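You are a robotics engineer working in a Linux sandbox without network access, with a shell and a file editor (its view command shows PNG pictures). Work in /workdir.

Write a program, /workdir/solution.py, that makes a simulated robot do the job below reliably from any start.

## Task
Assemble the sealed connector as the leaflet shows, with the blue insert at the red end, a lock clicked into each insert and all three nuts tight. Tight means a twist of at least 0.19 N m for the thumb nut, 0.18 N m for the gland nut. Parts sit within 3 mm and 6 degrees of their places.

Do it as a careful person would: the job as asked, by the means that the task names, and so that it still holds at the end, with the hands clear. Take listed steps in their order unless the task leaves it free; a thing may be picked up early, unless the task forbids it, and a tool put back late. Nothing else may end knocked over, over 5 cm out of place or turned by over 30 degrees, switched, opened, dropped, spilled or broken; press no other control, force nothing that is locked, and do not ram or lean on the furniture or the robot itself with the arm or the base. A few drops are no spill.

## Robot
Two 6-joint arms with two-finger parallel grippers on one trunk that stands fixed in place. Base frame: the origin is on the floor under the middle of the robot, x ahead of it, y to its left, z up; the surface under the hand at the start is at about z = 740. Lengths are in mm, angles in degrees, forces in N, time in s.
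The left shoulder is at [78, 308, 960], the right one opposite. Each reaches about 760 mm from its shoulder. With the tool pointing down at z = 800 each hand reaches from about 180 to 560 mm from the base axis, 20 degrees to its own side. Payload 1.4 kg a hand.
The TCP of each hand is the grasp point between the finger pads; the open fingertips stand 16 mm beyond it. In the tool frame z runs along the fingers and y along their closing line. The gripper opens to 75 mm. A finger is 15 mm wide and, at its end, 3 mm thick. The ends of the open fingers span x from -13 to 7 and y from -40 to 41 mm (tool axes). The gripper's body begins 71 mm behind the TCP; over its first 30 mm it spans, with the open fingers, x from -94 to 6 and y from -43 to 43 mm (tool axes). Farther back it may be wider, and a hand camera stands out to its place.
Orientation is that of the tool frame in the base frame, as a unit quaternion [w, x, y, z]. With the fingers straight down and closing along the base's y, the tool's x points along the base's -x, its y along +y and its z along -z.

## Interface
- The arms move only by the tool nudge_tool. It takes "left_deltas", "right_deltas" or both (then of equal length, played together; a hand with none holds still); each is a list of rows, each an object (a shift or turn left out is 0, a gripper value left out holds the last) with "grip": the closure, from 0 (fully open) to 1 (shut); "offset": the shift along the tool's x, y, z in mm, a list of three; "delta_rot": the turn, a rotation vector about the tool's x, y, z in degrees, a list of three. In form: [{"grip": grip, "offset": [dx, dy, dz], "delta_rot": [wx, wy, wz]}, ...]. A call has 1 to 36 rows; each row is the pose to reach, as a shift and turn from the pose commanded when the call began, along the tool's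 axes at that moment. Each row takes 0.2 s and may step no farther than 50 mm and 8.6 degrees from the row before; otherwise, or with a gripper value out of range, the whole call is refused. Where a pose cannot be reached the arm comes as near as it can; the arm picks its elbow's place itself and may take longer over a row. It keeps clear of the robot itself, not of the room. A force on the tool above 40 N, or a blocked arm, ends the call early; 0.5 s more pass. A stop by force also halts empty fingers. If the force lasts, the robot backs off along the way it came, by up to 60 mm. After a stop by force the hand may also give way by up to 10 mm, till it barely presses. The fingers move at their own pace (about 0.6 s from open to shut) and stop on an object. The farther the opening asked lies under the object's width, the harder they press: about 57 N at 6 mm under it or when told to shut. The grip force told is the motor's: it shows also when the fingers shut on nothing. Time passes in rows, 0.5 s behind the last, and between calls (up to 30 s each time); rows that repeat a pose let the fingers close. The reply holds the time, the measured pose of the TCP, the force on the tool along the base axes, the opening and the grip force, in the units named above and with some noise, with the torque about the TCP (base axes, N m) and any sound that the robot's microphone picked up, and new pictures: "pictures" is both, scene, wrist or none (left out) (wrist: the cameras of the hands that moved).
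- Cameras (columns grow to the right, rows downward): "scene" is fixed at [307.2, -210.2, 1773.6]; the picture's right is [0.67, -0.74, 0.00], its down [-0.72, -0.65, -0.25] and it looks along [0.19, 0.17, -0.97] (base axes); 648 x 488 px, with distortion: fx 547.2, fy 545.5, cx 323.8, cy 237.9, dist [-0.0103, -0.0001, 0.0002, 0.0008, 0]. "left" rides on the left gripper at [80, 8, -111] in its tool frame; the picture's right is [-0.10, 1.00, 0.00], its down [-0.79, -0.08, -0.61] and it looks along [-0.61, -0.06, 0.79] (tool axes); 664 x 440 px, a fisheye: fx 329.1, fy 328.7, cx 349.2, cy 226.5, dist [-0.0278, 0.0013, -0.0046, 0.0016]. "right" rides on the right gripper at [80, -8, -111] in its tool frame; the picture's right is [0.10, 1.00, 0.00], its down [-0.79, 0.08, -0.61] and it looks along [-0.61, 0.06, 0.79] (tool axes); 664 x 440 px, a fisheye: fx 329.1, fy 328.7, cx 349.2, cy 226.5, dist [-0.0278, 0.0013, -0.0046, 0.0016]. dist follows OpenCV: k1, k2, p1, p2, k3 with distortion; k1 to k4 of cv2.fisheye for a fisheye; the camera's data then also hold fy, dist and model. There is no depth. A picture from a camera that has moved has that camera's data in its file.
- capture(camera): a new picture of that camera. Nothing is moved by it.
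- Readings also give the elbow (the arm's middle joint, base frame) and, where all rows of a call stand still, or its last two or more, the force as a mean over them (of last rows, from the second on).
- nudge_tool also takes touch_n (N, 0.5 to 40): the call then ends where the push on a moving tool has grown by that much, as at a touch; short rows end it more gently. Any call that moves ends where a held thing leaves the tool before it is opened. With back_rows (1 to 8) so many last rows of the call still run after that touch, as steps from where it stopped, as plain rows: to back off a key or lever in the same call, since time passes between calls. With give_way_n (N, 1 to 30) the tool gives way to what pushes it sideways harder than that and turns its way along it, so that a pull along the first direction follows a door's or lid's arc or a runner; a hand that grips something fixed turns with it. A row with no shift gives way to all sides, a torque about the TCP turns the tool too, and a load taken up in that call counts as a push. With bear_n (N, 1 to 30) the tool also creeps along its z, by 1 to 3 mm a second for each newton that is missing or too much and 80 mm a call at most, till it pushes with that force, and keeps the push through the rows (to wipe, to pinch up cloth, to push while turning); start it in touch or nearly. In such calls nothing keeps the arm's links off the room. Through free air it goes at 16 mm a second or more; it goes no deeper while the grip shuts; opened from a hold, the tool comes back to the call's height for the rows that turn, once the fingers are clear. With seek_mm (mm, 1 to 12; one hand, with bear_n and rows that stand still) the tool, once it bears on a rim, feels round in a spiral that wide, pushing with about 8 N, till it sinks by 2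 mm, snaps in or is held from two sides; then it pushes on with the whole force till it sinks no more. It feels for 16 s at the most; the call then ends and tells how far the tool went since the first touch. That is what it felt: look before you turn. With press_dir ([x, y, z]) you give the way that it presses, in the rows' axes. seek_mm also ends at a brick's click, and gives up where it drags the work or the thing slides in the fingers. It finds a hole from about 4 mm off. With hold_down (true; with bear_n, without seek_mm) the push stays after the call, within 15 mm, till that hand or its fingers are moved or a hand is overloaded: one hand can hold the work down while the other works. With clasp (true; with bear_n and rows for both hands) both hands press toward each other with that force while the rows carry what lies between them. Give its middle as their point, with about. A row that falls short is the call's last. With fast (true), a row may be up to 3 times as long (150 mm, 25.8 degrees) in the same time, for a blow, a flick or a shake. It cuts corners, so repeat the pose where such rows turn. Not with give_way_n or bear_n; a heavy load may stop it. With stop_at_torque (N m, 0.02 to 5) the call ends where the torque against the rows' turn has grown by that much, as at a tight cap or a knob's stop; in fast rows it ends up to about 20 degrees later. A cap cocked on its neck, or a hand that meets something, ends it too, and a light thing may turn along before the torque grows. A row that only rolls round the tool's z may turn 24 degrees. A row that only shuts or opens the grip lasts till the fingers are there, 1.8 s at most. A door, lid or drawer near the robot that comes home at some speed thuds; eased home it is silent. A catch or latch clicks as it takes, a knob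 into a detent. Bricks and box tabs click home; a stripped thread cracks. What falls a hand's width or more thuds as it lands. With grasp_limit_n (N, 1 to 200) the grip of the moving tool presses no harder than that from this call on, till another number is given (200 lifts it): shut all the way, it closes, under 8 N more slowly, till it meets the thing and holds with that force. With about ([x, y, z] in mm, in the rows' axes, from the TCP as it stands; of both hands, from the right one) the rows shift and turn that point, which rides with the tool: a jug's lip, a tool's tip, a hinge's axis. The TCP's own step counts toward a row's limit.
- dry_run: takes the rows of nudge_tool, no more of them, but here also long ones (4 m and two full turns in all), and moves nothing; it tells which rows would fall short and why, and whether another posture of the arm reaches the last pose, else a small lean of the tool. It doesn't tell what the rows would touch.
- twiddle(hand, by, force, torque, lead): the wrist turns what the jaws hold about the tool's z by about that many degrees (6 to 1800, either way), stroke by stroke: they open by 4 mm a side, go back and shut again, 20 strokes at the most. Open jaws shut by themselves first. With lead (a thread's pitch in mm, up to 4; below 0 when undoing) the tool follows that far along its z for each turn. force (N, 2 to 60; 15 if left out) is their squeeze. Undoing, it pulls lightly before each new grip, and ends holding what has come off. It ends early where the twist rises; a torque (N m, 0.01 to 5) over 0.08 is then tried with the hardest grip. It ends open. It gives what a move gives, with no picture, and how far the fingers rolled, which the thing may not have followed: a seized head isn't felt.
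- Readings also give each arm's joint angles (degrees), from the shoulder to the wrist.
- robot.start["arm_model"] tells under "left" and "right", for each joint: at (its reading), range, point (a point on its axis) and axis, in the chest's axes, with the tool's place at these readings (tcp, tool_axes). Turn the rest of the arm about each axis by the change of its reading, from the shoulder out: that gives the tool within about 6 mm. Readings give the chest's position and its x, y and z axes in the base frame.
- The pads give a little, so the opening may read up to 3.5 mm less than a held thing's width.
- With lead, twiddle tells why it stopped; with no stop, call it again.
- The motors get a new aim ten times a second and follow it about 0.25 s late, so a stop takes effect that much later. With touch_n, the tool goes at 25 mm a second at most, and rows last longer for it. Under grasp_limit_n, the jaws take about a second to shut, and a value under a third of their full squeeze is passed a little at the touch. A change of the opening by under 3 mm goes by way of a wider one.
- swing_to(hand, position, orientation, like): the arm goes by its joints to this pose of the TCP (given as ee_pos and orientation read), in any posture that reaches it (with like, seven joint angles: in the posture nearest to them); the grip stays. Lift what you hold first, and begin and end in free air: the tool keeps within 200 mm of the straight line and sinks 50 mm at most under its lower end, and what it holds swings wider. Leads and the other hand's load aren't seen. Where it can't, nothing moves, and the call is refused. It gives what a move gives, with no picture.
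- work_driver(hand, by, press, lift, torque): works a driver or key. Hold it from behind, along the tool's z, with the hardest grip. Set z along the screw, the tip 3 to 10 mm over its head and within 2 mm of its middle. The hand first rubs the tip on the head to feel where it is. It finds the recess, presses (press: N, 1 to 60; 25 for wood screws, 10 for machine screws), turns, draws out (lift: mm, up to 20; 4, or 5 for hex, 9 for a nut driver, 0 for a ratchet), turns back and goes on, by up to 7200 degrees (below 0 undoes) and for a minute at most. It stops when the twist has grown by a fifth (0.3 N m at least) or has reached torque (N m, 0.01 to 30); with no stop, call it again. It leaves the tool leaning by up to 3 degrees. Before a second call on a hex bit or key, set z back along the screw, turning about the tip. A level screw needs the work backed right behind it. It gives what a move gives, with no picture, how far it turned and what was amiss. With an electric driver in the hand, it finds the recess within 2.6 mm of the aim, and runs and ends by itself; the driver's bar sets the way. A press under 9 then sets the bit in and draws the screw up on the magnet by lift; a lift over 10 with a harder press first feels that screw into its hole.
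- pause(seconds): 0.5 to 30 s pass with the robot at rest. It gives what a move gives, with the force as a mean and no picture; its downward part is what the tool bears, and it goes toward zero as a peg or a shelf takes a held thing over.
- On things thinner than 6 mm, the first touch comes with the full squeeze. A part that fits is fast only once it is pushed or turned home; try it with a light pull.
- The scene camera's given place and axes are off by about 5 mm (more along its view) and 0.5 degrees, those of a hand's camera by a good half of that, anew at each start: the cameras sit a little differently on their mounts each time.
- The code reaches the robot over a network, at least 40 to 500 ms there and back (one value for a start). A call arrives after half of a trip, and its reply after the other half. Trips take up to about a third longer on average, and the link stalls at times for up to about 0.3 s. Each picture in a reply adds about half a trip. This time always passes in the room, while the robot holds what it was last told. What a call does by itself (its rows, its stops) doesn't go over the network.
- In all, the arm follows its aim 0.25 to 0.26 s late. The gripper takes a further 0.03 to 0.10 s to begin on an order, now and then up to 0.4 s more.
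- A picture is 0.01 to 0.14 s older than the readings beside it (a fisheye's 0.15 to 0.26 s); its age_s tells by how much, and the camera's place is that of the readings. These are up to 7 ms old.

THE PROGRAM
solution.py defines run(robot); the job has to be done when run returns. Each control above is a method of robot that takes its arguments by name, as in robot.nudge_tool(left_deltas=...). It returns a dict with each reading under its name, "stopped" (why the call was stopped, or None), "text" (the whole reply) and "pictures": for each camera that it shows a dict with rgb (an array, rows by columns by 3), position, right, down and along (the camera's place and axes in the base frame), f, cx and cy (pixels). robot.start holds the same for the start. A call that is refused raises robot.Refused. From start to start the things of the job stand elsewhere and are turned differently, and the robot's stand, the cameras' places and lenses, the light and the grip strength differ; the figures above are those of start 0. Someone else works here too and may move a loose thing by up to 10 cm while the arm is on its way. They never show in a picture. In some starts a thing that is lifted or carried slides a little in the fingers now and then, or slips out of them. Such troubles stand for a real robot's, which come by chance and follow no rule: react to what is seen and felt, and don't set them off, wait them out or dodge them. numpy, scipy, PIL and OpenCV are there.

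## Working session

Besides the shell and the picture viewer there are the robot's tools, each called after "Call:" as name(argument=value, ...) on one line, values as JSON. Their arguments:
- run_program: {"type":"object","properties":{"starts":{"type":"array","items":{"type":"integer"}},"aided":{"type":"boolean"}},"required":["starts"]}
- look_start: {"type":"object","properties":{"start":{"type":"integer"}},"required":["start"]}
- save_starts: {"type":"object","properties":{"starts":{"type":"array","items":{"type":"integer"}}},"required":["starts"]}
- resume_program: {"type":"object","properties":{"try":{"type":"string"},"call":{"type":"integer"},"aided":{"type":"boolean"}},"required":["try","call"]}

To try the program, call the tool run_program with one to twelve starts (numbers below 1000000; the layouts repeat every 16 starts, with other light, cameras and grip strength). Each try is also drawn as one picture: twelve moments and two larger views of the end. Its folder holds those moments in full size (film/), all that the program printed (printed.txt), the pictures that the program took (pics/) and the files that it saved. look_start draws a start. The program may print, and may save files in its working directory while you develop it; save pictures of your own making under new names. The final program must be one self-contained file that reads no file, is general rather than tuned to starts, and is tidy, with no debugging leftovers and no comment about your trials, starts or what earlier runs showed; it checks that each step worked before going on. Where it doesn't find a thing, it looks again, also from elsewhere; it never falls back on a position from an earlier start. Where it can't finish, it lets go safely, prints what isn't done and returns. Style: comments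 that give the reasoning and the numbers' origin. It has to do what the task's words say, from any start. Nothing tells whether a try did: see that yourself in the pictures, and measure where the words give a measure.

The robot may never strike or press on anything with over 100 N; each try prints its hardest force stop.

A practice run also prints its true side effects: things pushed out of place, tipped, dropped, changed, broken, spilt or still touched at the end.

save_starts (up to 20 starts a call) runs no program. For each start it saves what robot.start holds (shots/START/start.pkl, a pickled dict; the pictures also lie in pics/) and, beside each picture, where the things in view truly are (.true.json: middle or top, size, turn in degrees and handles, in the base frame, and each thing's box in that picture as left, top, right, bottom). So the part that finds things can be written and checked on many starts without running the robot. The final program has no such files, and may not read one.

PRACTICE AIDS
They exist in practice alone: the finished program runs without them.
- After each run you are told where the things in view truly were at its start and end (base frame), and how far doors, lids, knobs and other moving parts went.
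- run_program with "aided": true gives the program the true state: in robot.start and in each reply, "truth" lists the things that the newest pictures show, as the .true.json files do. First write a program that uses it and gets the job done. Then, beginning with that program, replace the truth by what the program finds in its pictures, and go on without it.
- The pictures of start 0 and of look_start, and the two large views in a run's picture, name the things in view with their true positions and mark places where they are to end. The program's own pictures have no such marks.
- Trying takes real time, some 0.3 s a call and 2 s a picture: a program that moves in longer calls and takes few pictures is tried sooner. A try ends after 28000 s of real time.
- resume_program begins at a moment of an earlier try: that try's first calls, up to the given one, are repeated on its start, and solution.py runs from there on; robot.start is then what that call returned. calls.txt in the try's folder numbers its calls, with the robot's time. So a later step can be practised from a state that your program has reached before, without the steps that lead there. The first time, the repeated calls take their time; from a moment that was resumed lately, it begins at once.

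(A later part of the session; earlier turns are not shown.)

```bash
cd /workdir; cat src/j_carry.py src/h_plan.py
```

```text
# ---------------------------------------------------------------- picking and placing
# With the tool upright an arm reaches 470 mm from its first axis; some of that is kept in hand.
NEAREST, HANDY, FARTHEST = 280.0, 420.0, 450.0
FOREMOST = STAND[0] + 140   # the camera stands out by 94 mm, and farther when the hand leans
GANGWAY = 10.0   # least room round a part that is set down


class Hold:
    """A part in a hand; pose is the part's in the tool frame."""

    def __init__(self, arm, part, grip, pose):
        self.arm, self.part, self.grip, self.pose = arm, part, grip, pose

    def tool(self, place):
        return place @ inv(self.pose)

    @property
    def place(self):
        return self.arm.pose @ self.pose

    @property
    def firm(self):
        return abs(self.arm.opening - self.grip.width + 1.5) < 3.5   # the pads give by up to 3.5 mm


class Carrier(Bench):
    """Moves parts about the table."""

    def radius(self, points, arm=None):
        return np.linalg.norm(points[..., :2] - (arm or self.main).base[:2], axis=-1)

    def ill_luck(self, T):
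        """A tool pose that has failed before is tried again only if there is nothing better."""
        return 6 * sum(np.less(gap(T, failed), (15, 25)).all() for failed in self.failed)

    def remoteness(self, points):
        """By how far points miss the zone in which the main arm works freely with the tool upright."""
        radii = self.radius(points)
        return np.maximum.reduce([0 * radii, radii - HANDY, NEAREST - radii, FOREMOST - points[..., 0]])

    def picks(self, part):
        """All the ways to take a part, as (cost, arm, grip), cheapest first."""
        relief, picks = self.relief(part), []
        for grip in grips(part):
            T = part.pose @ grip.pose
            cost = grip.rank + relief.crowding(apply(T, grip.skin)) + self.ill_luck(T)
            picks += [(cost + strain(arm, T, HOVER), arm, grip) for arm in self.arms]
        return sorted((pick for pick in picks if pick[0] < math.inf), key=lambda pick: pick[0])

    def sites(self, part, keep_clear=()):
        """For each arm, where it might set a part down in easy reach of the main arm, as (cost, pose).

        The shell may claim the place of loose parts, at the cost of moving them aside first.
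        """
        fixed = (self.clutter > 0) | (room(~self.top) < 12)
        others = self.things(part) + list(keep_clear)
        if part is self.shell:
            anchors = [(x, 0, 0) for x in STUDS]
            rooms = [(5 + other.kind.size.max() / 10, room(heights(other.shape) > 0)) for other in others]
        else:
            anchors, rooms = [(0, 0, 0)], []
            fixed |= heights(together(others)) > 0
        rooms.append((math.inf, room(fixed)))
        spots = GROUND[::5, ::5][rooms[-1][1][::5, ::5] > GANGWAY]
        rests = [(0, np.eye(4))]
        if lean(part.pose) > 45:   # one that can't be stood up at once is laid across the arm's reach
            rests += [(20, side @ turn(0, 0, yaw)) for side in part.kind.rests[1:] for yaw in (0, 180)]
        goals = {arm: [] for arm in self.arms}
        for (handicap, rest), yaw in itertools.product(rests, ROUND):
            T = turn(0, 0, yaw) @ rest
            tread = cells(spots[:, None] + np.unique(apply(T, part.kind.tread) // 5 * [5, 5, 0] + 2.5, axis=0))
            remote = self.remoteness(spots[:, None] + apply(T, anchors))
            cost = handicap + ((remote / 12) ** 2 + 99 * (remote > FARTHEST - HANDY - 5)).sum(1)
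            cost += 6 * np.abs((spots - self.main.base)[:, :2] @ T[:2, 2]) / self.radius(spots)
            for price, free in rooms:
                clear = free[tread].min(1)
                cost += np.where(clear < GANGWAY, price, np.maximum(0, 30 - clear) / 8)
            for arm in self.arms:
                total = cost + (np.maximum(0, self.radius(spots, arm) - FARTHEST) / 40) ** 2
                goals[arm] += [(total[i], shift(*spots[i]) @ T) for i in np.argsort(total)[:20]]
        return {arm: sorted(goals[arm], key=lambda goal: goal[0]) for arm in self.arms}

    def staging(self, part, picks, keep_clear=()):
        relief = self.relief(part)

        def surcharge(grip, goal):
            return relief.crowding(apply(goal @ grip.pose, grip.skin)) + self.ill_luck(goal @ grip.pose)

        steep = [pick for pick in picks[80:] if pick[2].pitch < 55]   # only these stand a part up
        return cheapest(picks[:80] + steep[:40], self.sites(part, keep_clear), surcharge)

    def pick(self, part, move):
        """Take a part. Returns False, the part's place brought up to date, if it lay elsewhere."""
        if move.cost == math.inf:
            raise Setback(f"neither hand can move the {part.kind.name}")
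        arm, grip = move.arm, move.grip
        log('PICK', part.kind.name, arm.side, 'cost', round(move.cost, 1), 'pitch', grip.pitch, 'w', grip.width, 'at', part.pose[:3, 3].round(), round(lean(part.pose)), 'to', move.goal[:3, 3].round(), round(heading(move.goal)))  # DBG
        self.failed.append(part.pose @ grip.pose)
        self.travel(arm, raised(part.pose @ grip.pose, HOVER), opening=grip.opening, look=True)
        self.failed.pop()
        before = part.pose
        if not self.confirm(part, arm.picture()) or np.greater(gap(before, part.pose), (10, 10)).any():
            return False
        T = part.pose @ grip.pose
        if apply(T, grip.skin)[:, 2].min() < TABLE + 2:   # for a flat part the tips feel for the table
            T = raised(T, -2)
        self.failed.append(T)
        down = arm.line(raised(T, 24)) and arm.line(raised(T, 6), pace=9) and arm.line(T, pace=3, rest=1)
        miss = untwist(inv(T) @ arm.pose)
        hold = Hold(arm, part, grip, shift(-miss[0], 0, -miss[2]) @ inv(grip.pose))
        if down and norm(miss[:3]) < 5:
            arm.stay(1, opening=0)
            arm.stay(2)
        if not hold.firm:
            arm.stay(1, opening=grip.opening)
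            arm.line(raised(arm.pose, HOVER))
            raise Setback(f"the fingers did not close on the {part.kind.name}")
        self.failed.pop()
        self.hold = hold
        arm.line(raised(arm.pose, 30), pace=10, look=True)
        self.watch(arm.picture())
        return True

    def confirm(self, part, view):
        """Whether a close picture shows the part about where it was; if not, it is hunted for."""
        merit, pose = examine(view, part.kind, part.pose, together(self.things(part)))
        log('CONFIRM', part.kind.name, round(merit, 2), untwist(inv(part.pose) @ pose).round(1), truth(view, part))  # DBG
        there = merit > (SURE if part.doubted or part is self.shell else CLEAR)
        if there:
            part.pose, part.doubted = pose, False
        else:
            self.find_again(part)
        return there

    def watch(self, view):
        """Measure how the held part sits in the fingers: it may have slid, or be gone.

        Seen end on, a part shows its tilt poorly. So a slide counts only if it fits clearly better.
        """
        hold = self.hold
        shape, guess, axes = hold.part.kind.shape, view.hand @ hold.pose, view.hand[:3, :3]
        still = locate(view, shape, guess, [1.2, 0.7, 1.2, 0.7, 1.2, 0.7], axes)
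        slid = locate(view, shape, guess, [3, 1, 3, 1, 6, 1], axes)
        fit = slid if slid.score > still.score + 0.1 else still
        log('HAND', round(still.score, 2), round(slid.score, 2), fit.seen, (apply(inv(view.hand) @ fit.pose, fit.pivot) - apply(hold.pose, fit.pivot)).round(1), rotvec(inv(view.hand) @ fit.pose @ inv(hold.pose)).round(1), hold.arm.opening)  # DBG
        if not hold.firm or fit.score < 0.4:
            raise Setback(f"the {hold.part.kind.name} has slipped")
        hold.pose = inv(view.hand) @ fit.pose

    def put(self, goal):
        hold, arm = self.hold, self.hold.arm
        self.failed.append(hold.tool(goal))
        self.travel(arm, hold.tool(raised(goal, 40)), look=True)
        self.watch(arm.picture())
        for height, pace in ((22, 9), (10, 6), (5, 3)):
            if not arm.line(hold.tool(raised(goal, height)), pace) or hold.place[2, 3] > goal[2, 3] + height + 4.5:
                self.clutter = np.maximum(self.clutter, 45 * np.float32(heights(hold.part.kind.shape.at(goal)) > 0))
                raise Setback(f"the place for the {hold.part.kind.name} is not free")
        # The table's height is known to some 2 mm; the soft joints take up the rest.
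        arm.follow([hold.tool(raised(goal, z)) for z in (3, 1.5, 0, -1.5, -3, -4, -4)])
        hold.part.pose = shift(*(hold.place - goal)[:2, 3], 0) @ goal
        log('PUT', untwist(inv(goal) @ hold.place).round(1), arm.force.round(1))  # DBG
        self.failed.pop()
        self.confirm(hold.part, self.release(HOVER))

    def release(self, lift):
        """Take the push off first, or the hand would spring forward as it opens. Returns a picture."""
        arm, grip = self.hold.arm, self.hold.grip
        arm.follow([arm.pose] * 2)
        arm.stay(1, opening=grip.opening)
        self.hold = None
        arm.line(raised(arm.pose, lift), pace=12, look=True)
        return arm.picture()

    def stage(self, part, keep_clear=()):
        move = self.staging(part, self.picks(part), keep_clear)
        if self.pick(part, move):
            self.put(move.goal)

    def bring_shell(self):
        """The shell goes where the main arm can work on it with the tool upright."""
        for _ in range(10):
            if self.remoteness(apply(self.shell.pose, [(x, 0, 0) for x in STUDS])).max() < FARTHEST - HANDY:
                return
            move = self.staging(self.shell, self.picks(self.shell))
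            if move.cost < math.inf:
                site = Part(SHELL, move.goal)
                free = room(heights(site.shape) > 0)
                in_the_way = [part for part in self.parts
                              if free[heights(part.shape) > 0].min() < GANGWAY - 2 * CELL]
                if in_the_way:
                    self.stage(in_the_way[0], [site])
                    continue
            if self.pick(self.shell, move):
                self.put(move.goal)
        raise Setback("the shell could not be brought into reach")

    def free_hand(self):
        """After a setback: set down what is still held, or find what was dropped."""
        hold = self.hold
        if hold and not hold.firm:
            self.hold, hold.part.pose = None, hold.place
            self.find_again(hold.part)
        elif hold:
            move = self.staging(hold.part, [(0, hold.arm, hold.grip)])
            if move.cost == math.inf:
                raise Setback(f"there is no place for the {hold.part.kind.name}")
            self.put(move.goal)


# ---------------------------------------------------------------- planning
FINGER_SKIN = {side: np.vstack([shape.corners, Shape(shape.solids[:1]).skin(4),
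                                Shape(shape.solids[1:]).skin(10)]) for side, shape in FINGER.items()}
PALM_SKIN = (PALM + CAMERA).skin(12)
HOVER = 45.0   # from this far above a grip the camera sees the whole part past the fingers
STEEP = -0.49   # the tool leans by 60 degrees at most, or the camera would meet the table


def hand_skin(opening):
    return np.vstack([skin + [0, side * opening / 2, 0] for side, skin in FINGER_SKIN.items()] + [PALM_SKIN])


def cells(points):
    index = ((points[..., :2] - CORNER) / CELL).round().astype(int)
    return tuple(np.moveaxis(np.clip(index, 0, np.array(CELLS) - 1), -1, 0))


def heights(shape):
    height = np.zeros(CELLS, np.float32)
    for _, corners in shape.solids:
        layer = np.zeros_like(height)
        outline = ((corners[:, :2] - CORNER)[:, ::-1] * 16 / CELL).astype(np.int32)
        cv2.fillConvexPoly(layer, cv2.convexHull(outline), float(corners[:, 2].max() - TABLE), shift=4)
        height = np.maximum(height, layer)
    return height


def room(blocked):
    """For each cell, the distance to the nearest blocked one."""
    return cv2.distanceTransform((~blocked).astype(np.uint8), cv2.DIST_L2, 5) * CELL


class Relief:
    """How high things stand over the table. Nothing overhangs, so whatever is clear of the relief
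    can also be reached from straight above."""

    MARGINS, WEIGHTS = (2, 4, 8, 14), np.array([2.0, 0.4, 0.08, 0.02])

    def __init__(self, height):
        self.grown = np.stack([cv2.dilate(height, disc(int(margin / CELL))) for margin in self.MARGINS], -1)

    def depth(self, points, headroom=0.0):
        """How deep the points dip into the relief when that is widened by each of the margins."""
        top = self.grown[cells(points)]
        return np.maximum((top > 0) * (top + headroom + TABLE - points[:, 2:]), 0).max(0)

    def crowding(self, points):
        return np.minimum(self.depth(points), 12) @ self.WEIGHTS


class Grip:
    """A way to hold a part: the tool's pose in the part's frame, and its angle to the part's axis."""

    def __init__(self, pose, width, pitch, rank):
        self.pose, self.width, self.pitch, self.rank = pose, width, pitch, rank
        self.opening = min(FULL_OPENING, width + 14)   # 7 mm a side: twice what a close look errs by
        self.skin = hand_skin(self.opening)


def grips(part):
    """The ways to take a part as it lies: from above, with the closing line about level."""
    kind, tips = part.kind, FINGER[1].corners
    holds = [(shift(*pad) @ turn(0, 0, yaw), width) for yaw, width, pad in kind.holds]
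    if lean(part.pose) > 45:   # one that lies may also be taken from end to end
        holds.append((shift(*kind.middle) @ turn(90, 0, 0), kind.size[2]))
    for rank, (pad, width) in enumerate(holds):
        for flip, angle in itertools.product((0, 180), range(-180, 180, 5)):
            G = pad @ frame(downward(flip, angle)) @ shift(*-PAD)
            T, pitch = part.pose @ G, round(180 - lean(G))
            if T[2, 2] > STEEP or abs(T[2, 1]) > 0.4:
                continue
            if pitch <= 60:
                G = raised(G, max(0, kind.floor - apply(G, tips)[:, 2].min()))
            T = part.pose @ G
            G = inv(part.pose) @ raised(T, max(0, TABLE + 0.7 - apply(T, tips)[:, 2].min()))
            if kind.shape.distance(apply(G, PALM_SKIN)).min() > 4:
                yield Grip(G, width, pitch, rank / len(holds) * (kind.turns != ROUND))


def strain(arm, T, lift):
    """What it costs an arm to come down to T from lift above it; infinite where it can't."""
    slack = arm.slack(T) if T[2, 2] <= STEEP else 0
    slack = min(slack, arm.slack(raised(T, lift))) if slack >= 4 else 0
    if slack < 4 or apply(T, CAMERA.corners)[:, 2].min() < TABLE + 8:
        return math.inf
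    return 25 / slack + ((180 - lean(T)) / 30) ** 2


Move = collections.namedtuple("Move", "cost arm grip goal")


def cheapest(picks, goals, surcharge):
    """The best pairing of a pick (cost, arm, grip) with one of that arm's goals (cost, pose).

    Both come cheapest first, so that most pairs need no look.
    """
    best = Move(math.inf, None, None, None)
    for cost, arm, grip in picks:
        for extra, goal in goals[arm]:
            if cost + extra >= best.cost:
                break
            total = cost + extra + strain(arm, goal @ grip.pose, 70)
            if total < best.cost:
                best = min(best, Move(total + surcharge(grip, goal), arm, grip, goal), key=lambda m: m.cost)
    return best
```

```bash
cd /workdir; cat src/k_job.py src/z_dbg.py
```

```text
# ---------------------------------------------------------------- fitting
# The arms are good to about 1 mm, but inserts and locks have 0.3 mm of play. So they go in as a
# person would put them in blind: one corner first, slid into the hole's corner, then set upright.
# half: half widths of the body; nose: length of the narrower tip; depth: how far it goes in;
# tilt and margin: lean, and distance from the walls at first, along x and y; dip: first depth.
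Entry = collections.namedtuple("Entry", "half nose depth tilt margin dip")
INSERT_ENTRY = Entry((9.42, 14.89), 2.6, 20.0, (16, 12), (2.0, 2.0), 4.0)
LOCK_ENTRY = Entry((2.42, 10.0), 2.0, 10.5, (18, 12), (1.6, 2.0), 2.5)
THREAD_START = {THUMB_NUT: 73.0, GLAND_NUT: 72.0}   # height of a nut's foot where its thread takes
STROKE = 168.0   # degrees of a stroke: the wrist rolls 236 in all, the rest is for tightening
TIGHT = 0.33   # N m as read: the 0.19 asked for, 0.05 of the wrist's friction, and twice the noise


def cornered(entry, side, beyond, z, lean_x=1.0, lean_y=1.0):
    """A plug's pose from its hole's rim, with its leading corner beyond the hole's by that much."""
    corner = np.multiply(side, entry.half)
    return (shift(*corner + np.multiply(side, beyond), z) @ turn(-side[1] * entry.tilt[1] * lean_y, 0, 0)
            @ turn(0, side[0] * entry.tilt[0] * lean_x, 0) @ shift(*-corner, -entry.nose))


def settle(arm, T, times=1, **options):
    """Friction leaves each joint short; coming to T always from the same side makes that repeat."""
    q, run_up = arm.joints(T)[0], np.array([1, -1, -1, 1, 1.2, 1.5])
    for left in range(times, 0, -1):
        arm.aim, start = arm.reading, arm.place_of(q + run_up)
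        arm.follow(arm.arc(arm.pose, start, 15) + [start, arm.place_of(q + run_up / 2), T, T],
                   **options if left == 1 else {})


def wiggle(arm, T, lap):
    """Two laps of a widening spiral round T. The arm is softest across its reach, so widest that way."""
    out = np.r_[T[:2, 3] - arm.base[:2], 0] / norm(T[:2, 3] - arm.base[:2])
    across, centre, poses = np.cross([0, 0, 1], out), T[:3, 3], []
    for u in 2 * lap + np.arange(1, 17) / 8:
        sway = out * (0.6 + 0.4 * u) * math.cos(math.tau * u) + across * (1 + u) * math.sin(math.tau * u)
        yaw = min(2, 0.6 * u) * math.sin(1.5 * math.tau * u)
        poses.append(shift(*centre + sway) @ turn(0, 0, yaw) @ shift(*-centre) @ T)
    arm.follow(poses + [T] * 2)


def bear(arm, T, force, sink=0.0, most=20.0):
    """Aim ever deeper under T till the hand pushes with that force or a lock clicks. Returns how deep."""
    arm.heard = ""
    while arm.force[2] < force and sink < most and not arm.heard:
        sink += 3
        if not arm.follow([raised(T, -sink)] * 2):
            break
    return sink


class Job(Carrier):
    def assemble(self):
        """Returns what is left undone."""
        tasks = [("find the parts", self.survey)]
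        for kind, seat in STEPS:
            tasks.append((f"fit the {kind.name}", functools.partial(self.fit, kind, seat)))
            if kind in THREAD_START:
                tasks.append((f"tighten the {kind.name}", functools.partial(self.screw, kind, seat)))
        while tasks and self.persist(*tasks[0]):
            del tasks[0]
        self.withdraw()
        return [name for name, _ in tasks]

    def persist(self, name, task):
        for attempt in range(6):
            try:
                if attempt and self.main:
                    self.recover()
                log('TASK', name, attempt)  # DBG
                task()
                return True
            except (Setback, self.arms[0].robot.Refused) as trouble:
                print(f"{name}: {trouble}")
                log('SETBACK', name, trouble)  # DBG
        return False

    def recover(self):
        if not (self.hold and self.hold.part is self.shell):
            for view in self.look(self.hold.arm if self.hold else self.main, self.shell.pose[:3, 3], 250):
                self.confirm(self.shell, view)
        self.free_hand()

    def withdraw(self):
        for step in [self.free_hand] + [functools.partial(self.park, arm) for arm in self.arms]:
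            try:
                step()
            except (Setback, self.arms[0].robot.Refused) as trouble:
                print(trouble)

    def fit(self, kind, seat):
        self.fetch(kind, seat)
        part = self.hold.part
        if kind in dict(PLUGS):
            self.plug(seat, LOCK_ENTRY if kind is LOCK else INSERT_ENTRY)
        else:
            self.thread(seat)
        clicked = bool(self.hold.arm.heard)
        part.pose = self.hold.place
        loose = THREAD_START.get(kind, seat[2, 3]) - seat[2, 3]
        proud = self.inspect(self.release(90 if kind in dict(COVERS) else 35), kind, seat, loose)
        if kind in dict(PLUGS) and (proud > 1.5 or kind is LOCK and not clicked):
            proud = self.press(kind, seat)
        if proud > loose + 2:
            part.pose = self.shell.pose @ raised(seat, proud)
            raise Setback(f"the {kind.name} stands {proud:.0f} mm too high")
        self.parts.remove(part)
        if kind not in THREAD_START:
            self.join(kind, seat)

    def join(self, kind, seat):
        whole = self.shell.kind = copy.copy(self.shell.kind)
        whole.shape, whole.tint, whole.holds = whole.shape + kind.shape.at(seat), MIXED, SHELL.holds[:3]

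    def fetch(self, kind, seat):
        """Take a part so that it can go to its seat; one that lies badly is first set down elsewhere."""
        for detours in range(10):
            if kind not in (HOOD, THUMB_NUT, GLAND_NUT):
                self.bring_shell()
            if not any(part.kind is kind for part in self.parts):
                self.parts.append(self.hunt(kind))
            choices = [(part, self.picks(part)) for part in self.parts if part.kind is kind]
            part, picks, move = min(((part, picks, self.fitting(kind, seat, picks)) for part, picks in choices),
                                    key=lambda choice: choice[2].cost)
            detour = self.staging(part, picks) if move.cost > 8 else move
            direct = move.cost <= detour.cost + 8 + 3 * detours + 10 * (kind is LOCK)   # a lock may topple
            if self.pick(part, move if direct else detour):
                if direct:
                    self.hold.pose = self.hold.pose @ turn(0, 0, heading(self.shell.pose) - heading(move.goal))
                    return
                self.put(detour.goal)
        raise Setback(f"no good grip on the {kind.name} was found")

    def fitting(self, kind, seat, picks):
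        """The cheapest way straight to the seat. Plugs want an upright hand across their length."""
        shell, plug = self.shell, kind in dict(PLUGS)

        def surcharge(grip, goal):
            points = apply(inv(shell.pose) @ goal @ grip.pose, np.vstack([hand_skin(grip.width + 2), grip.skin]))
            if shell.kind.shape.distance(points).min() < 0.3:
                return math.inf
            return (max(0, grip.pitch - (10 if plug else 25)) / 4) ** 2 + 40 * plug * grip.rank

        goals = [shell.pose @ seat @ turn(0, 0, yaw) for yaw in kind.turns]
        return cheapest(picks, {arm: [(4 * (arm is not self.main), goal) for goal in goals] for arm in self.arms},
                        surcharge)

    def see_shell(self, view, others=Shape(), added=Shape()):
        fit = locate(view, self.shell.kind.shape + added, self.shell.pose, [4, 4, 3, 0.7, 0.7, 2], others=others)
        log('SHELL', round(fit.score, 2), fit.seen, untwist(inv(self.shell.pose) @ fit.pose).round(1), self.shell.pose[:2, 3].round(), round(heading(self.shell.pose)))  # DBG
        if fit.score < 0.5:
            raise Setback("the shell is not where it was")
        self.shell.pose = fit.pose

    def measure(self):
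        """Part and shell in one picture: the arm's errors drop out of the way from one to the other."""
        view = self.hold.arm.picture()
        self.watch(view)
        self.see_shell(view, self.load(self.hold.arm).at(view.hand))

    def inspect(self, view, kind, seat, likely=0.0):
        """How far a part stands over its seat. It may hide the shell, so both are first fitted as one."""
        self.see_shell(view, added=kind.shape.at(raised(seat, likely)))
        shell = self.shell
        fit = max((Fit([view], kind.shape, shell.pose @ raised(seat, height), [0.3, 0.3, 3, 0.7, 0.7, 0.5],
                       axes=shell.pose[:3, :3], others=shell.shape, windows=(3.5, 2.5, 2, 1.5))
                   for height in range(0, 18, 3)), key=lambda fit: fit.score)
        proud = (inv(shell.pose @ seat) @ fit.pose)[2, 3]
        log('INSPECT', kind.name, round(fit.score, 2), fit.seen, untwist(inv(shell.pose @ seat) @ fit.pose).round(1), truth(view, Part(kind, fit.pose)))  # DBG
        if fit.score < 0.45:
            raise Setback(f"the {kind.name} is not at its seat")
        return proud

    def plug(self, seat, entry):
        hold, arm, rim = self.hold, self.hold.arm, raised(seat, entry.depth)
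        inside, dip = -np.array(entry.margin), entry.dip

        def tool(side, *how):
            return hold.tool(self.shell.pose @ rim @ cornered(entry, side, *how))

        def awkward(side):
            T, body = tool(side, inside, -dip), hold.part.kind.shape.skin(4)
            points = np.vstack([hand_skin(arm.opening + 1), apply(hold.pose, body[body[:, 2] > 12])])
            toward = apply(inv(self.shell.pose), arm.base)[:2]
            return (strain(arm, T, 25) + 0.5 * (side @ toward) / norm(toward)
                    + 99 * (self.shell.shape.distance(apply(T, points)).min() < 1))

        sides = sorted(np.array([(1, 1), (1, -1), (-1, 1), (-1, -1)]), key=awkward)
        self.travel(arm, tool(sides[0], inside, 18))
        for side in sides[:1] * 2 + sides[:1 + (awkward(sides[1]) < 20)][::-1] * 2:
            arm.line(tool(side, inside, 14), look=True)
            self.measure()
            settle(arm, tool(side, inside, 5), look=True)
            self.measure()
            settle(arm, tool(side, inside, 4))
            # The aim goes 7 to 9 mm beyond the walls, which takes the 2 to 3 N that friction eats.
            arm.follow([tool(side, inside, z) for z in np.linspace(4, -dip, 5)[1:]]
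                       + [tool(side, inside + (7 - inside) * min(1, i / 7), -dip) for i in range(1, 9)])
            arm.follow([tool(side, (9 - 2 * k, 7), k - dip - 1, k, 1) for k in (0.8, 0.6, 0.4, 0.2, 0, -0.12)])
            arm.follow([tool(side, (7 + 2 * k, 9 - 2 * k), k - dip - 2, -0.1, k)
                        for k in (0.8, 0.6, 0.4, 0.2, 0, -0.15, -0.15)])
            x, y = (inv(self.shell.pose @ rim) @ hold.place)[:2, 3]   # the shell has slid along by this
            self.shell.pose = self.shell.pose @ shift(x, y, 0)
            T = tool(side, (0, 0), -dip - 3, 0, 0)
            arm.follow([tool(side, (2, 2), -dip - 2, 0, 0), T, T])
            log('ENTER', side, [round(awkward(s), 1) for s in sides], (inv(self.shell.pose @ rim) @ hold.place)[2, 3].round(1) + entry.nose, round(x, 1), round(y, 1), arm.force.round(1))  # DBG
            if (inv(self.shell.pose @ rim) @ hold.place)[2, 3] + entry.nose < -dip - 1:
                sink = max(0, entry.depth - entry.nose - dip - 7)
                arm.follow([raised(T, -z) for z in np.linspace(0, sink, 4)[1:]])
                bear(arm, T, 20, sink, sink + 20)
                log('PUSHED', (inv(self.shell.pose @ seat) @ hold.place)[2, 3].round(1), arm.force.round(1), arm.heard)  # DBG
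                return
            arm.follow([tool(side, (0, 0), z, 0, 0) for z in (-3, 0, 4, 8, 12, 16)])
        raise Setback(f"the {hold.part.kind.name} does not go in")

    def press(self, kind, seat):
        """Push a plug home with the shut fingertips."""
        arm, top = self.main, self.shell.pose @ raised(seat, kind.size[2] + 16)
        T = min((top @ frame(downward(yaw)) @ shift(-PAD[0], 0, 0) for yaw in (0, 180)),
                key=lambda T: strain(arm, T, 40))
        self.travel(arm, raised(T, 25), opening=0)
        arm.line(raised(T, 15), pace=5)
        bear(arm, raised(T, 15), 28, most=36)
        log('PRESSED', untwist(inv(T) @ arm.pose).round(1), arm.force.round(1), arm.heard)  # DBG
        arm.follow([raised(T, 5), raised(T, 15)])
        arm.line(raised(T, 30), opening=50, rest=2, look=True)
        return self.inspect(arm.picture(), kind, seat)

    def thread(self, seat):
        """Lower the held part over the studs or the hood's neck, with a wiggle wherever it catches."""
        hold, arm, kind = self.hold, self.hold.arm, self.hold.part.kind
        top = COVERS[1][1][2, 3] + HOOD.size[2] if kind is GLAND_NUT else STUD_TOP
        end = THREAD_START.get(kind, seat[2, 3]) - 3

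        def tool(z, y=0):
            return hold.tool(self.shell.pose @ shift(seat[0, 3], y, z))

        if kind is HOOD:   # it hides the shell under it, so look from either side and take the mean
            seen = []
            for y in (65, -65):
                if arm.slack(tool(top + 20, y)) > 2:
                    self.travel(arm, tool(top + 20, y), look=True)
                    self.measure()
                    seen.append(self.shell.pose)
            self.shell.pose = between(seen[0], seen[-1], 0.5)
            self.travel(arm, tool(top + 20))
            settle(arm, tool(top + 4))
        else:
            self.travel(arm, tool(top + 18), look=True)
            self.measure()
            settle(arm, tool(top + 4), look=True)
            self.measure()
        settle(arm, tool(top + 4))
        aim, lap = top + 4, 0
        while hold.firm:
            z = (inv(self.shell.pose) @ hold.place)[2, 3]
            log('DOWN', round(aim, 1), round(z, 1), arm.force.round(1), lap)  # DBG
            if z < aim + 2.3 or arm.force[2] < 2:
                if aim <= end:
                    return
                step = min(aim - end, 12 if end + 12 < aim < 58 else 3)   # the studs thicken at about 67
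                aim, lap = aim - step, 0
                arm.follow([tool(aim + step / 2), tool(aim), tool(aim)])
            elif z < end + 5:
                return
            elif lap < 4:
                aim = z - 3
                wiggle(arm, tool(aim), lap)
                lap += 1
            else:
                break
        arm.line(tool(top + 20), pace=8)
        raise Setback(f"the {kind.name} does not go down")

    def screw(self, kind, seat):
        """Turn a nut down stroke by stroke and tighten it.

        The hand bears on the nut meanwhile, so that the table's friction holds the connector still.
        """
        arm, opening = self.main, kind.size[0] + 14
        proud = THREAD_START[kind] - seat[2, 3]

        def upright(shell, yaw):
            return shell @ raised(seat, proud + kind.floor + 17) @ frame(downward(yaw))

        first = min(range(0, 360, 2), key=lambda yaw: abs(arm.joints(upright(self.shell.pose, yaw))[0][5] + 85))
        # What calibration leaves of the arm's errors changes with the roll, so look at three rolls.
        seen = []
        for share in (1, 0.5, 0):
            T = raised(upright(self.shell.pose, first - STROKE * share), 14)
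            if seen:
                arm.aim = arm.reading
                arm.follow(arm.arc(arm.pose, T), look=True)
            else:
                self.travel(arm, T, opening=opening, look=True)
            proud = self.inspect(arm.picture(), kind, seat, proud)
            seen.append(self.shell.pose @ seat)
        drift = np.polyfit((1, 0.5, 0), [untwist(inv(seen[-1]) @ pose) for pose in seen], 2)

        def tool(share):
            error = seat @ twist([share * share, share, 0] @ drift) @ inv(seat)
            return upright(self.shell.pose @ error, first - STROKE * share)

        def turned():
            angle = first - heading(inv(self.shell.pose) @ arm.pose @ frame(downward(0).T))
            return ((angle + 60) % 360 - 60) / STROKE

        arm.line(tool(0), pace=7)
        sink = 0.0
        for _ in range(26):
            arm.line(tool(0), opening=opening)
            arm.follow([tool(0)], opening=0)
            if abs(arm.opening - kind.size[0] + 1.5) > 3.5:
                arm.stay(1, opening=opening)
                raise Setback(f"the fingers did not close on the {kind.name}")
            sink = max(0, sink - 2)
            arm.follow([raised(tool(0), -sink * share) for share in (0.5, 1, 1)])
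            sink = bear(arm, tool(0), 13, sink)
            rows = 36 if proud < 1.3 else 21   # slowly near the end, as a stop takes effect late
            free = arm.send([raised(tool(share), -sink - 0.5 * share) for share in np.arange(1, rows + 1) / rows],
                            stop_at_torque=0.15)
            log('STROKE', round(proud, 1), sink, round(turned(), 2), arm.force.round(1), arm.torque, arm.opening, arm.heard)  # DBG
            tight = not free and self.tighten(tool, turned(), sink)
            share = turned()
            arm.follow([arm.pose, tool(share)])
            arm.follow([tool(share)], opening=opening)
            arm.send([tool(back) for back in np.linspace(share, 0, 12)[1:]] + [tool(0)], fast=True, look=True)
            proud = self.inspect(arm.picture(), kind, seat, proud)
            if tight and proud < 1.5:
                self.join(kind, seat)
                return
        raise Setback(f"the {kind.name} does not get tight")

    def tighten(self, tool, share, sink):
        """On in small steps, bearing down harder, till the twist reads tight twice running."""
        arm, twists = self.main, [0.0]
        arm.follow([raised(tool(share), -sink)] * 2)
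        sink = bear(arm, tool(share), 23, sink, 24)
        for _ in range(30):
            share += (1.5 if twists[-1] > TIGHT - 0.08 else 3) / STROKE
            if arm.slack(tool(share)) < 1 or not arm.follow([raised(tool(share), -sink)] * 2):
                break
            twists.append(arm.torque)
            if min(twists[-2:]) > TIGHT:
                break
        log('TIGHTEN', round(share, 2), arm.force.round(1), twists[1:], arm.heard)  # DBG
        return min(twists[-2:]) > TIGHT


def run(robot):
    robot = Spy(robot)  # DBG
    undone = Job(robot).assemble()
    print("Not done: " + "; ".join(undone) if undone else "The connector is assembled and its nuts are tight.")
    log('END', undone)  # DBG
import pickle, time, traceback, os
_out = open('out.txt', 'w') if not os.environ.get('OFFLINE') else None
_t0 = time.time(); _views = []; _calls = [0]
np.set_printoptions(suppress=True, linewidth=200)
def log(*a):
    print(f'[{_calls[0]}]', *a, file=_out, flush=True)
_plain = ('_ee_pos', '_orientation', '_wrist_force', '_ft_torque', '_grip_width', '_gripper_force', '_joint angles', '_elbow', 'chest ', 'time_s', 'mean force', 'joints allow')
def extra(r):
    return ' | '.join(l[:330] for l in r['text'].split('\n') if not any(k in l.split(':')[0] for k in _plain))
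def keep(view, arm):
    d = dict(view.data); d['rgb'] = cv2.imencode('.png', d['rgb'])[1]
    log('view', len(_views))
    _views.append(1)
    with open('views.pkl', 'ab') as f:
        pickle.dump(dict(data=d, side=arm.side, reading=arm.reading, opening=arm.opening, errors=arm.errors.copy(), mount=arm.mount.copy(), truth=arm.robot.truth, call=_calls[0]), f)
class Spy:
    def __init__(s, r):
        s.r = r; s.start = r.start; s.Refused = r.Refused; s.truth = r.start.get('truth')
        pickle.dump(r.start, open('start.pkl', 'wb'))
    def __getattr__(s, n):
        def f(**k):
            _calls[0] += 1
            r = getattr(s.r, n)(**k)
            s.truth = r.get('truth', s.truth)
            return r
        return f

def truth(view, part):
    T = [t for t in view.arm.robot.truth or [] if part.kind.name.split()[0] in t['name'] and (part.kind.name != 'gasket' or t['name'] == 'gasket')]
    if not T: return ''
    t = min(T, key=lambda t: norm(np.array(t['centre']) - part.middle))
    return f"TRUE {t['centre']} yaw {t['yaw']} tilt {t['tilt']} foot {t['foot_top_z'][0]}"
```

```bash
cd /workdir; cat src/a_geom.py src/b_arm.py src/d_parts.py
```

```text
import collections
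import contextlib
import copy
import functools
import itertools
import math

import cv2
import numpy as np
from scipy.optimize import least_squares
from scipy.spatial import ConvexHull

TABLE = 740.0   # height of the work surface in the base frame, from the task


class Setback(Exception):
    """A step did not work; the job looks again and tries once more."""


# ---------------------------------------------------------------- geometry
# Poses are 4 x 4 matrices; lengths are in mm and angles in degrees.

def rot(*vector):
    return cv2.Rodrigues(np.radians(np.array(vector, float).ravel()))[0]


def rotvec(R):
    """The rotation vector of R, by way of the quaternion, which stays exact near a half turn."""
    (a, b, c), (d, e, f), (g, h, i) = R[:3, :3]
    K = np.array([[1 + a + e + i, h - f, c - g, d - b], [h - f, 1 + a - e - i, b + d, c + g],
                  [c - g, b + d, 1 - a + e - i, f + h], [d - b, c + g, f + h, 1 - a - e + i]])
    q = K[K.diagonal().argmax()]
    q = q if q[0] >= 0 else -q
    size = norm(q[1:])
    return q[1:] * (math.degrees(2 * math.atan2(size, q[0])) / max(size, 1e-12))


def norm(v):
    return math.sqrt(float(np.dot(v, v)))


def frame(R=None, p=(0, 0, 0)):
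    T = np.eye(4)
    if R is not None:
        T[:3, :3] = R
    T[:3, 3] = p
    return T


def shift(x, y, z):
    return frame(None, (x, y, z))


def turn(x, y, z):
    return frame(rot(x, y, z))


def inv(T):
    return frame(T[:3, :3].T, -T[:3, :3].T @ T[:3, 3])


def apply(T, points):
    return np.asarray(points, float) @ T[:3, :3].T + T[:3, 3]


def twist(x):
    return frame(rot(x[3:]), x[:3])


def untwist(T):
    return np.r_[T[:3, 3], rotvec(T)]


def gap(A, B):
    """Distance and angle between two poses."""
    return norm(A[:3, 3] - B[:3, 3]), norm(rotvec(A[:3, :3].T @ B[:3, :3]))


def between(A, B, share):
    R = A[:3, :3] @ rot(share * rotvec(A[:3, :3].T @ B[:3, :3]))
    return frame(R, A[:3, 3] + share * (B[:3, 3] - A[:3, 3]))


def raised(T, height):
    return shift(0, 0, height) @ T


def on_table(x, y, yaw):
    return frame(rot(0, 0, yaw), (x, y, TABLE))


def heading(T):
    return math.degrees(math.atan2(T[1, 0], T[0, 0]))


def lean(T):
    return math.degrees(math.acos(min(1.0, max(-1.0, T[2, 2]))))


def downward(yaw, pitch=0.0, roll=0.0):
    """Tool orientation with the fingers down; a positive pitch points them away from the camera."""
    return rot(0, 0, yaw) @ rot(0, -pitch, 0) @ rot(roll, 0, 0) @ np.diag([-1.0, 1.0, -1.0])


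# ---------------------------------------------------------------- arms
# Link lengths, worked out from robot.start["arm_model"]: first axis to shoulder, upper arm,
# forearm, wrist link, and the TCP as seen from where the last two axes cross.
SHOULDER, UPPER_ARM, FOREARM, WRIST = 20.0, 264.0, 252.3, 74.0
TCP_OFFSET = np.array([44.0, 0.0, 166.3])
ELBOW_ZERO = 13.76   # the elbow's reading with the arm straight
JOINTS = [0, 1, 3, 4, 5, 6]   # the third of the seven readings is a dummy
# What dry_run keeps the hand out of: the front (x) and top (z) of the robot's stand, and the
# radius of an arm's own foot.
STAND, COLUMN = (168.0, 880.0), 70.0


class Arm:
    """One arm. Its poses are true ones: the readings, corrected by the errors that calibration finds.

    errors: six joint offsets, a shift of the whole arm, and a twist of the hand on its wrist.
    mount: the camera's pose in the hand.
    """

    def __init__(self, robot, side):
        self.robot, self.side = robot, side
        self.sign = 1 if side == "right" else -1
        model = robot.start["arm_model"][side]
        self.base = np.array(robot.start["chest position"]) + [*model["point"][0][:2], 0.0]
        self.low, self.high = np.array(model["range"])[JOINTS].T
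        self.heard, self.table_colour = "", None
        self.correct(np.zeros(15))
        self.read(robot.start)
        self.aim = self.reading
        self.mount = inv(self.reading) @ camera_frame(robot.start["pictures"][side])

    def correct(self, errors):
        self.errors = errors
        self.before, self.after = shift(*errors[6:9]), twist(errors[9:])
        self.undo = inv(self.before), inv(self.after)

    def forward(self, q):
        s = self.sign
        T = frame(rot(0, 0, s * q[0]), self.base) @ frame(rot(0, q[1], 0), (SHOULDER, 0, 0))
        T = T @ frame(rot(0, q[2] - ELBOW_ZERO, 0), (0, 0, UPPER_ARM))
        T = T @ frame(rot(0, q[3] + ELBOW_ZERO, 0), (0, 0, FOREARM))
        T = T @ frame(rot(s * (q[4] - 90), 0, 0), (0, 0, WRIST))
        return T @ turn(0, 0, s * q[5]) @ frame(None, TCP_OFFSET)

    def inverse(self, T):
        """Joint angles for a tool pose (elbow up), and how much farther the arm could stretch."""
        wx, wy, wz = T[:3, 3] - T[:3, :3] @ TCP_OFFSET - self.base
        (xx, _, zx), (xy, _, zy), (xz, _, zz) = T[:3, :3].tolist()
        swing = math.atan2(wy, wx)
        c, s = math.cos(swing), math.sin(swing)
        out = math.asin(max(-1.0, min(1.0, zy * c - zx * s)))
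        link = math.atan2(zx * c + zy * s, zz) % math.tau
        r = math.hypot(wx, wy) - SHOULDER - WRIST * math.sin(link)
        h = wz - WRIST * math.cos(link)
        span = math.hypot(r, h)
        cosine = (span ** 2 - UPPER_ARM ** 2 - FOREARM ** 2) / (2 * UPPER_ARM * FOREARM)
        bend = math.acos(max(-1.0, min(1.0, cosine)))
        upper = math.atan2(r, h) - math.atan2(FOREARM * math.sin(bend),
                                              UPPER_ARM + FOREARM * math.cos(bend))
        roll = math.atan2((xy * c - xx * s) / max(math.cos(out), 1e-6),
                          (xx * c + xy * s) * math.cos(link) - xz * math.sin(link))
        q = np.degrees([self.sign * swing, upper, bend, link - upper - bend,
                        math.pi / 2 - self.sign * out, self.sign * roll])
        return q + [0, 0, ELBOW_ZERO, -ELBOW_ZERO, 0, 0], UPPER_ARM + FOREARM - span

    def place_of(self, q):
        """Where the hand truly is when the motors read q."""
        return self.before @ self.forward(q + self.errors[:6]) @ self.after

    def joints(self, T):
        q, stretch = self.inverse(self.undo[0] @ T @ self.undo[1])
        return q - self.errors[:6], stretch

    def slack(self, T):
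        """Least room left at T: mm of stretch or to the robot, degrees to a joint's end."""
        q, stretch = self.joints(T)
        slack = min(stretch, (q - self.low).min(), (self.high - q).min())
        if T[0, 3] > 400:
            return slack
        x, y, z = apply(T, HAND_BULK).T
        return min(slack, np.maximum(x - STAND[0], z - STAND[1]).min(),
                   np.hypot(x - self.base[0], y - self.base[1]).min() - COLUMN)

    def within_reach(self, T):
        """T or a pose near it: drawn in where the arm is too short, and off the joints' ends."""
        while self.joints(T)[1] < 2 and norm((self.base - T[:3, 3])[:2]) > 250:
            T = shift(*(self.base - T[:3, 3]) * [0.01, 0.01, 0]) @ T
        return self.place_of(np.clip(self.joints(T)[0], self.low + 2, self.high - 2))

    def true_pose(self, reading):
        return self.place_of(self.inverse(reading)[0])

    def as_read(self, T):
        return self.forward(self.joints(T)[0])

    @property
    def pose(self):
        return self.true_pose(self.reading)

    def read(self, reply):
        w, x, y, z = reply[self.side + "_orientation"]
        size = math.sqrt(x * x + y * y + z * z)
        R = rot(np.array([x, y, z]) / size * math.degrees(2 * math.atan2(size, w)))
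        self.reading = frame(R, reply[self.side + "_ee_pos"])
        self.opening = reply[self.side + "_grip_width"]
        self.force = np.array(reply.get(self.side + "_mean force", reply[self.side + "_wrist_force"]))
        self.torque = reply[self.side + "_ft_torque"][2]
        self.heard += "".join(line for line in reply["text"].splitlines() if line.startswith("heard"))
        self.reply = reply

    def send(self, poses, opening=None, look=False, **options):
        """Play true poses as rows. Returns whether all were played to their end."""
        rows = []
        for T in poses:
            step = untwist(inv(self.aim) @ self.as_read(T))
            rows.append({"offset": step[:3].tolist(), "delta_rot": step[3:].tolist()})
            if opening is not None:
                rows[-1]["grip"] = float(np.clip(1 - opening / FULL_OPENING, 0, 1))
        if look:
            options["pictures"] = "wrist"
        self.read(self.robot.nudge_tool(**{self.side + "_deltas": rows}, **options))
        whole = not self.reply["stopped"] and "out of reach" not in self.reply["text"]
        log(self.side[0], len(rows), 'at', self.pose[:3, 3].round(1), 'err', untwist(inv(frame(None, poses[-1][:3, 3])) @ self.pose @ frame(poses[-1][:3, :3].T)).round(1), 'F', self.force.round(1), 'w', self.opening, {k: v for k, v in options.items() if k != 'pictures'} or '', extra(self.reply))  # DBG
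        self.aim = self.as_read(poses[-1]) if whole else self.reading
        return whole

    def follow(self, poses, opening=None, look=False, **options):
        """Like send, for any number of poses. A picture lags by up to 0.26 s, so rest before it."""
        poses = list(poses) + [poses[-1]] * look
        while len(poses) > 18:   # 18 rows of 8 degrees stay under a half turn
            if not self.send(poses[:18], opening, **options):
                return False
            poses = poses[18:]
        return self.send(poses, opening, look, **options)

    def line(self, T, pace=25.0, rest=0, **options):
        """Straight to T, by at most pace mm a row.

        Rows count from the last command, which friction and load keep a little off the hand.
        Counting from the reading instead carries that gap along, and so cancels it.
        """
        self.aim, start = self.reading, self.pose
        distance, angle = gap(start, T)
        count = max(1, math.ceil(max(distance / pace, angle / 7.0)))
        return self.follow([between(start, T, (i + 1) / count) for i in range(count)] + [T] * rest,
                           **options)

    def arc(self, A, B, pace=40.0):
        """Poses from A to B along a straight line in the joints, which is in reach throughout."""
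        a, b = self.joints(A)[0], self.joints(B)[0]
        for count in itertools.count(max(1, math.ceil(gap(A, B)[0] / pace))):
            poses = [self.place_of(a + (b - a) * i / count) for i in range(count + 1)]
            steps = np.array([gap(P, Q) for P, Q in zip(poses, poses[1:])])
            if (steps.max(0) <= (pace, 8.0)).all():
                return poses[1:]

    def stay(self, rows=1, **options):
        self.aim = self.reading
        return self.send([self.pose] * rows, **options)

    def picture(self):
        """What the hand's camera sees now: from the last reply if that holds it, else taken anew."""
        data = self.reply["pictures"].get(self.side) if self.reply is not self.robot.start else None
        if data is None:
            data = self.robot.capture(camera=self.side)["pictures"][self.side]
        view = View(data, self)
        keep(view, self)  # DBG
        return view


# The hand in its tool frame, from the task's figures and from the fingers' outline in pictures.
FULL_OPENING = 75.0
PAD = np.array([1.0, 0.0, 10.0])   # middle of the fingers' ends, 6 mm from the tip and from either side


def fingers(opening):
    """Each finger is a triangular plate that thickens from 2.5 mm at its tip to 24 mm at its root."""
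    return sum((shape.at(shift(0, side * opening / 2, 0)) for side, shape in FINGER.items()), Shape())


FINGER = {side: solid([(x, side * y, z) for z, back, thick in ((16, -5, 2.5), (-8, -29, 7.5))
                       for x in (7, back) for y in (0, thick)])
          + solid([(x, side * y, z) for z, back, thick in ((-8, -29, 7.5), (-46, -68, 24), (-71, -90, 24))
                   for x in (7, back) for y in (0, thick)]) for side in (-1, 1)}
PALM = solid([(x, y, z) for x in (-94, 7) for y in (-43, 43) for z in (-58, -101)])
CAMERA = solid([(x, y, z) for x in (7, 94) for y in (-22, 22) for z in (-97, -130)])
HAND_BULK = np.vstack([(PALM + CAMERA).skin(30), fingers(FULL_OPENING).corners])


# What the camera sees of the fully open fingers: outer edge, back edge, inner edge of the tip, tip.
FINGER_OUTLINE = sum((path([(x, side * y, z) for x, y, z in edge], spacing=spacing) for side in (-1, 1)
                      for edge, spacing in (([(6.5, 41.4, 14), (6.5, 45.1, -7)], 1.6),
                                            ([(6.5, 46.9, -13), (6.5, 58.15, -40)], 1.6),
                                            ([(-9.5, 37.8, 12), (-45.5, 40.55, -24)], 1.6),
                                            ([(-3.5, 37.75, 16), (4.5, 37.7, 16)], 1.6),
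                                            ([(7.1, 38.1, 16), (7.1, 39.5, 16)], 0.3))), Shape())


class Kind:
    """A kind of part. Its frame has the origin in the middle of its underside and z up.

    tint: log of red and of blue over green, as against the table, or GREY.
    holds: (yaw of the closing line from the y axis, width, place of the pads).
    floor: how low the fingers may reach on it, so that they clear what it is fitted to.
    turns: the turns about z that leave it the same.
    tumbles: the turns from upright that it can rest in; perch: how high it may stand on a holder.
    """

    def __init__(self, name, shape, tint, holds, floor, turns=(0, 180), tumbles=(), perch=0):
        self.name, self.shape, self.tint, self.holds = name, shape, tint, holds
        self.floor, self.turns, self.perch = floor, turns, perch
        self.size, self.middle = np.ptp(shape.corners, axis=0), shape.corners.mean(0)
        self.middle[2] = self.size[2] / 2
        self.tread = Shape(shape.solids).skin(max(6, self.size.max() / 12))
        self.rests = [np.eye(4)]
        for T in (turn(*angles) for angles in tumbles):
            corners = apply(T, shape.corners)
            self.rests.append(shift(*-apply(T, self.middle)[:2], -corners[:, 2].min()) @ T)


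# The parts' measures come from fitting these shapes to close pictures of them.
POCKETS = (-36.0, -12.0, 12.0, 36.0)   # along the shell's x, from the red end
STUDS = (-64.0, 64.0)
DECK, COLLAR, STUD_TOP = 16.0, 26.0, 80.5   # heights on the shell
ROUND = range(0, 360, 15)
FLAT_SIDE, NARROW_SIDE = (0, 90, 0), (90, 0, 0)
RED, GREY, BARE, MIXED = (1.02, -0.02), "grey or white", "bare table", "anything but table"

SHELL = Kind("shell",
             block(88, 28, 0, 2, foot=False) + block(76, 27, 2, DECK, foot=False)
             + row_of(path([(0, -27, 2), (0, 27, 2)]), (-76, 76))
             + block(49, 18.45, DECK, COLLAR) + row_of(hole(9.68, 15.18, COLLAR), POCKETS)
             + row_of(drum(2.85, DECK + 2, STUD_TOP, rims=False) + ring(2.85, STUD_TOP), STUDS),
             GREY, [(0, 56, (x, 0, 10)) for x in (0, -20, 20)] + [(90, 4.6, (0, 0, 22))], 4.5, turns=(0,))
INSERTS = [Kind(colour + " insert", block(9.42, 14.89, 2.6, 36.1) + hole(2.7, 10, 36.1)
                + solid(oblong(7.5, 13, 0) + oblong(9.3, 14.8, 2.6)), tint,
                [(0, 30, (0, 0, 30)), (90, 19, (0, 0, 30))], 25, tumbles=(FLAT_SIDE, NARROW_SIDE))
           for colour, tint in (("blue", (-0.53, 0.62)), ("white", GREY),   # the leaflet's order
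                                ("green", (-0.69, -0.47)), ("yellow", (0.11, -1.19)))]
LOCK = Kind("lock", block(3.77, 11.76, 10.5, 20) + block(2.42, 10, 2.4, 11, foot=False)
            + drum(2.4, -10, 10, rims=False).at(shift(0, 0, 2.4) @ turn(90, 0, 0)), RED,
            [(0, 24, (0, 0, 16)), (90, 8, (0, 0, 16))], 11.5, tumbles=(FLAT_SIDE,), perch=7)
GASKET = Kind("gasket",
              row_of(solid(oblong(12.55, 25.95, 0) + oblong(12.55, 25.95, 4.55)), (-62.35, 62.35))
              + sum((solid(oblong(74.9, 3.32, 0) + oblong(74.9, 3.32, 4.55)).at(shift(0, y, 0))
                     for y in (-22.63, 22.63)), Shape())
              + sum((hole(74.9, 25.95, z) + hole(49.8, 19.3, z) for z in (0, 4.55)), Shape())
              + row_of(hole(3.7, 3.7, 4.55), STUDS), (0.55, -0.52),
              [(0, 52, (x, 0, 0)) for x in (0, -20, 20)], 0.7, perch=12)
HOOD = Kind("hood", block(74.8, 25.85, 0, 45.3) + row_of(hole(3.5, 3.5, 45.3), STUDS)
            + drum(11, 45.3, 56.5) + ring(7.4, 56.5), GREY,
            [(0, 52, (0, 0, 30))] + [(yaw, 22, (0, 0, 54)) for yaw in (45, 90, 135)], 15,
            tumbles=(NARROW_SIDE,))
THUMB_NUT = Kind("thumb nut", drum(7, 0, 4, rims=False) + drum(12.95, 4, 13.9) + ring(2.95, 13.9), GREY,
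                 [(yaw, 26, (0, 0, 7)) for yaw in ROUND[:12]], 2.5, turns=ROUND)
GLAND_NUT = Kind("gland nut", drum(17, 0, 12.3) + drum(15.45, 12.3, 17.8) + ring(5.65, 17.8), GREY,
                 [(yaw, 34, (0, 0, 7)) for yaw in ROUND[:12]], 2.5, turns=ROUND)

# The job in the leaflet's order: each kind with its seat on the shell. All seats are measured.
PLUGS = ([(kind, shift(x, 0, 6)) for kind, x in zip(INSERTS, POCKETS)]
         + [(LOCK, shift(x, 0, 31.5)) for x in POCKETS])
COVERS = [(GASKET, shift(0, 0, DECK)), (HOOD, shift(0, 0, DECK + GASKET.size[2]))]
NUTS = [(THUMB_NUT, shift(x, 0, 67)) for x in STUDS] + [(GLAND_NUT, shift(0, 0, 67))]
STEPS = PLUGS + COVERS + NUTS
```

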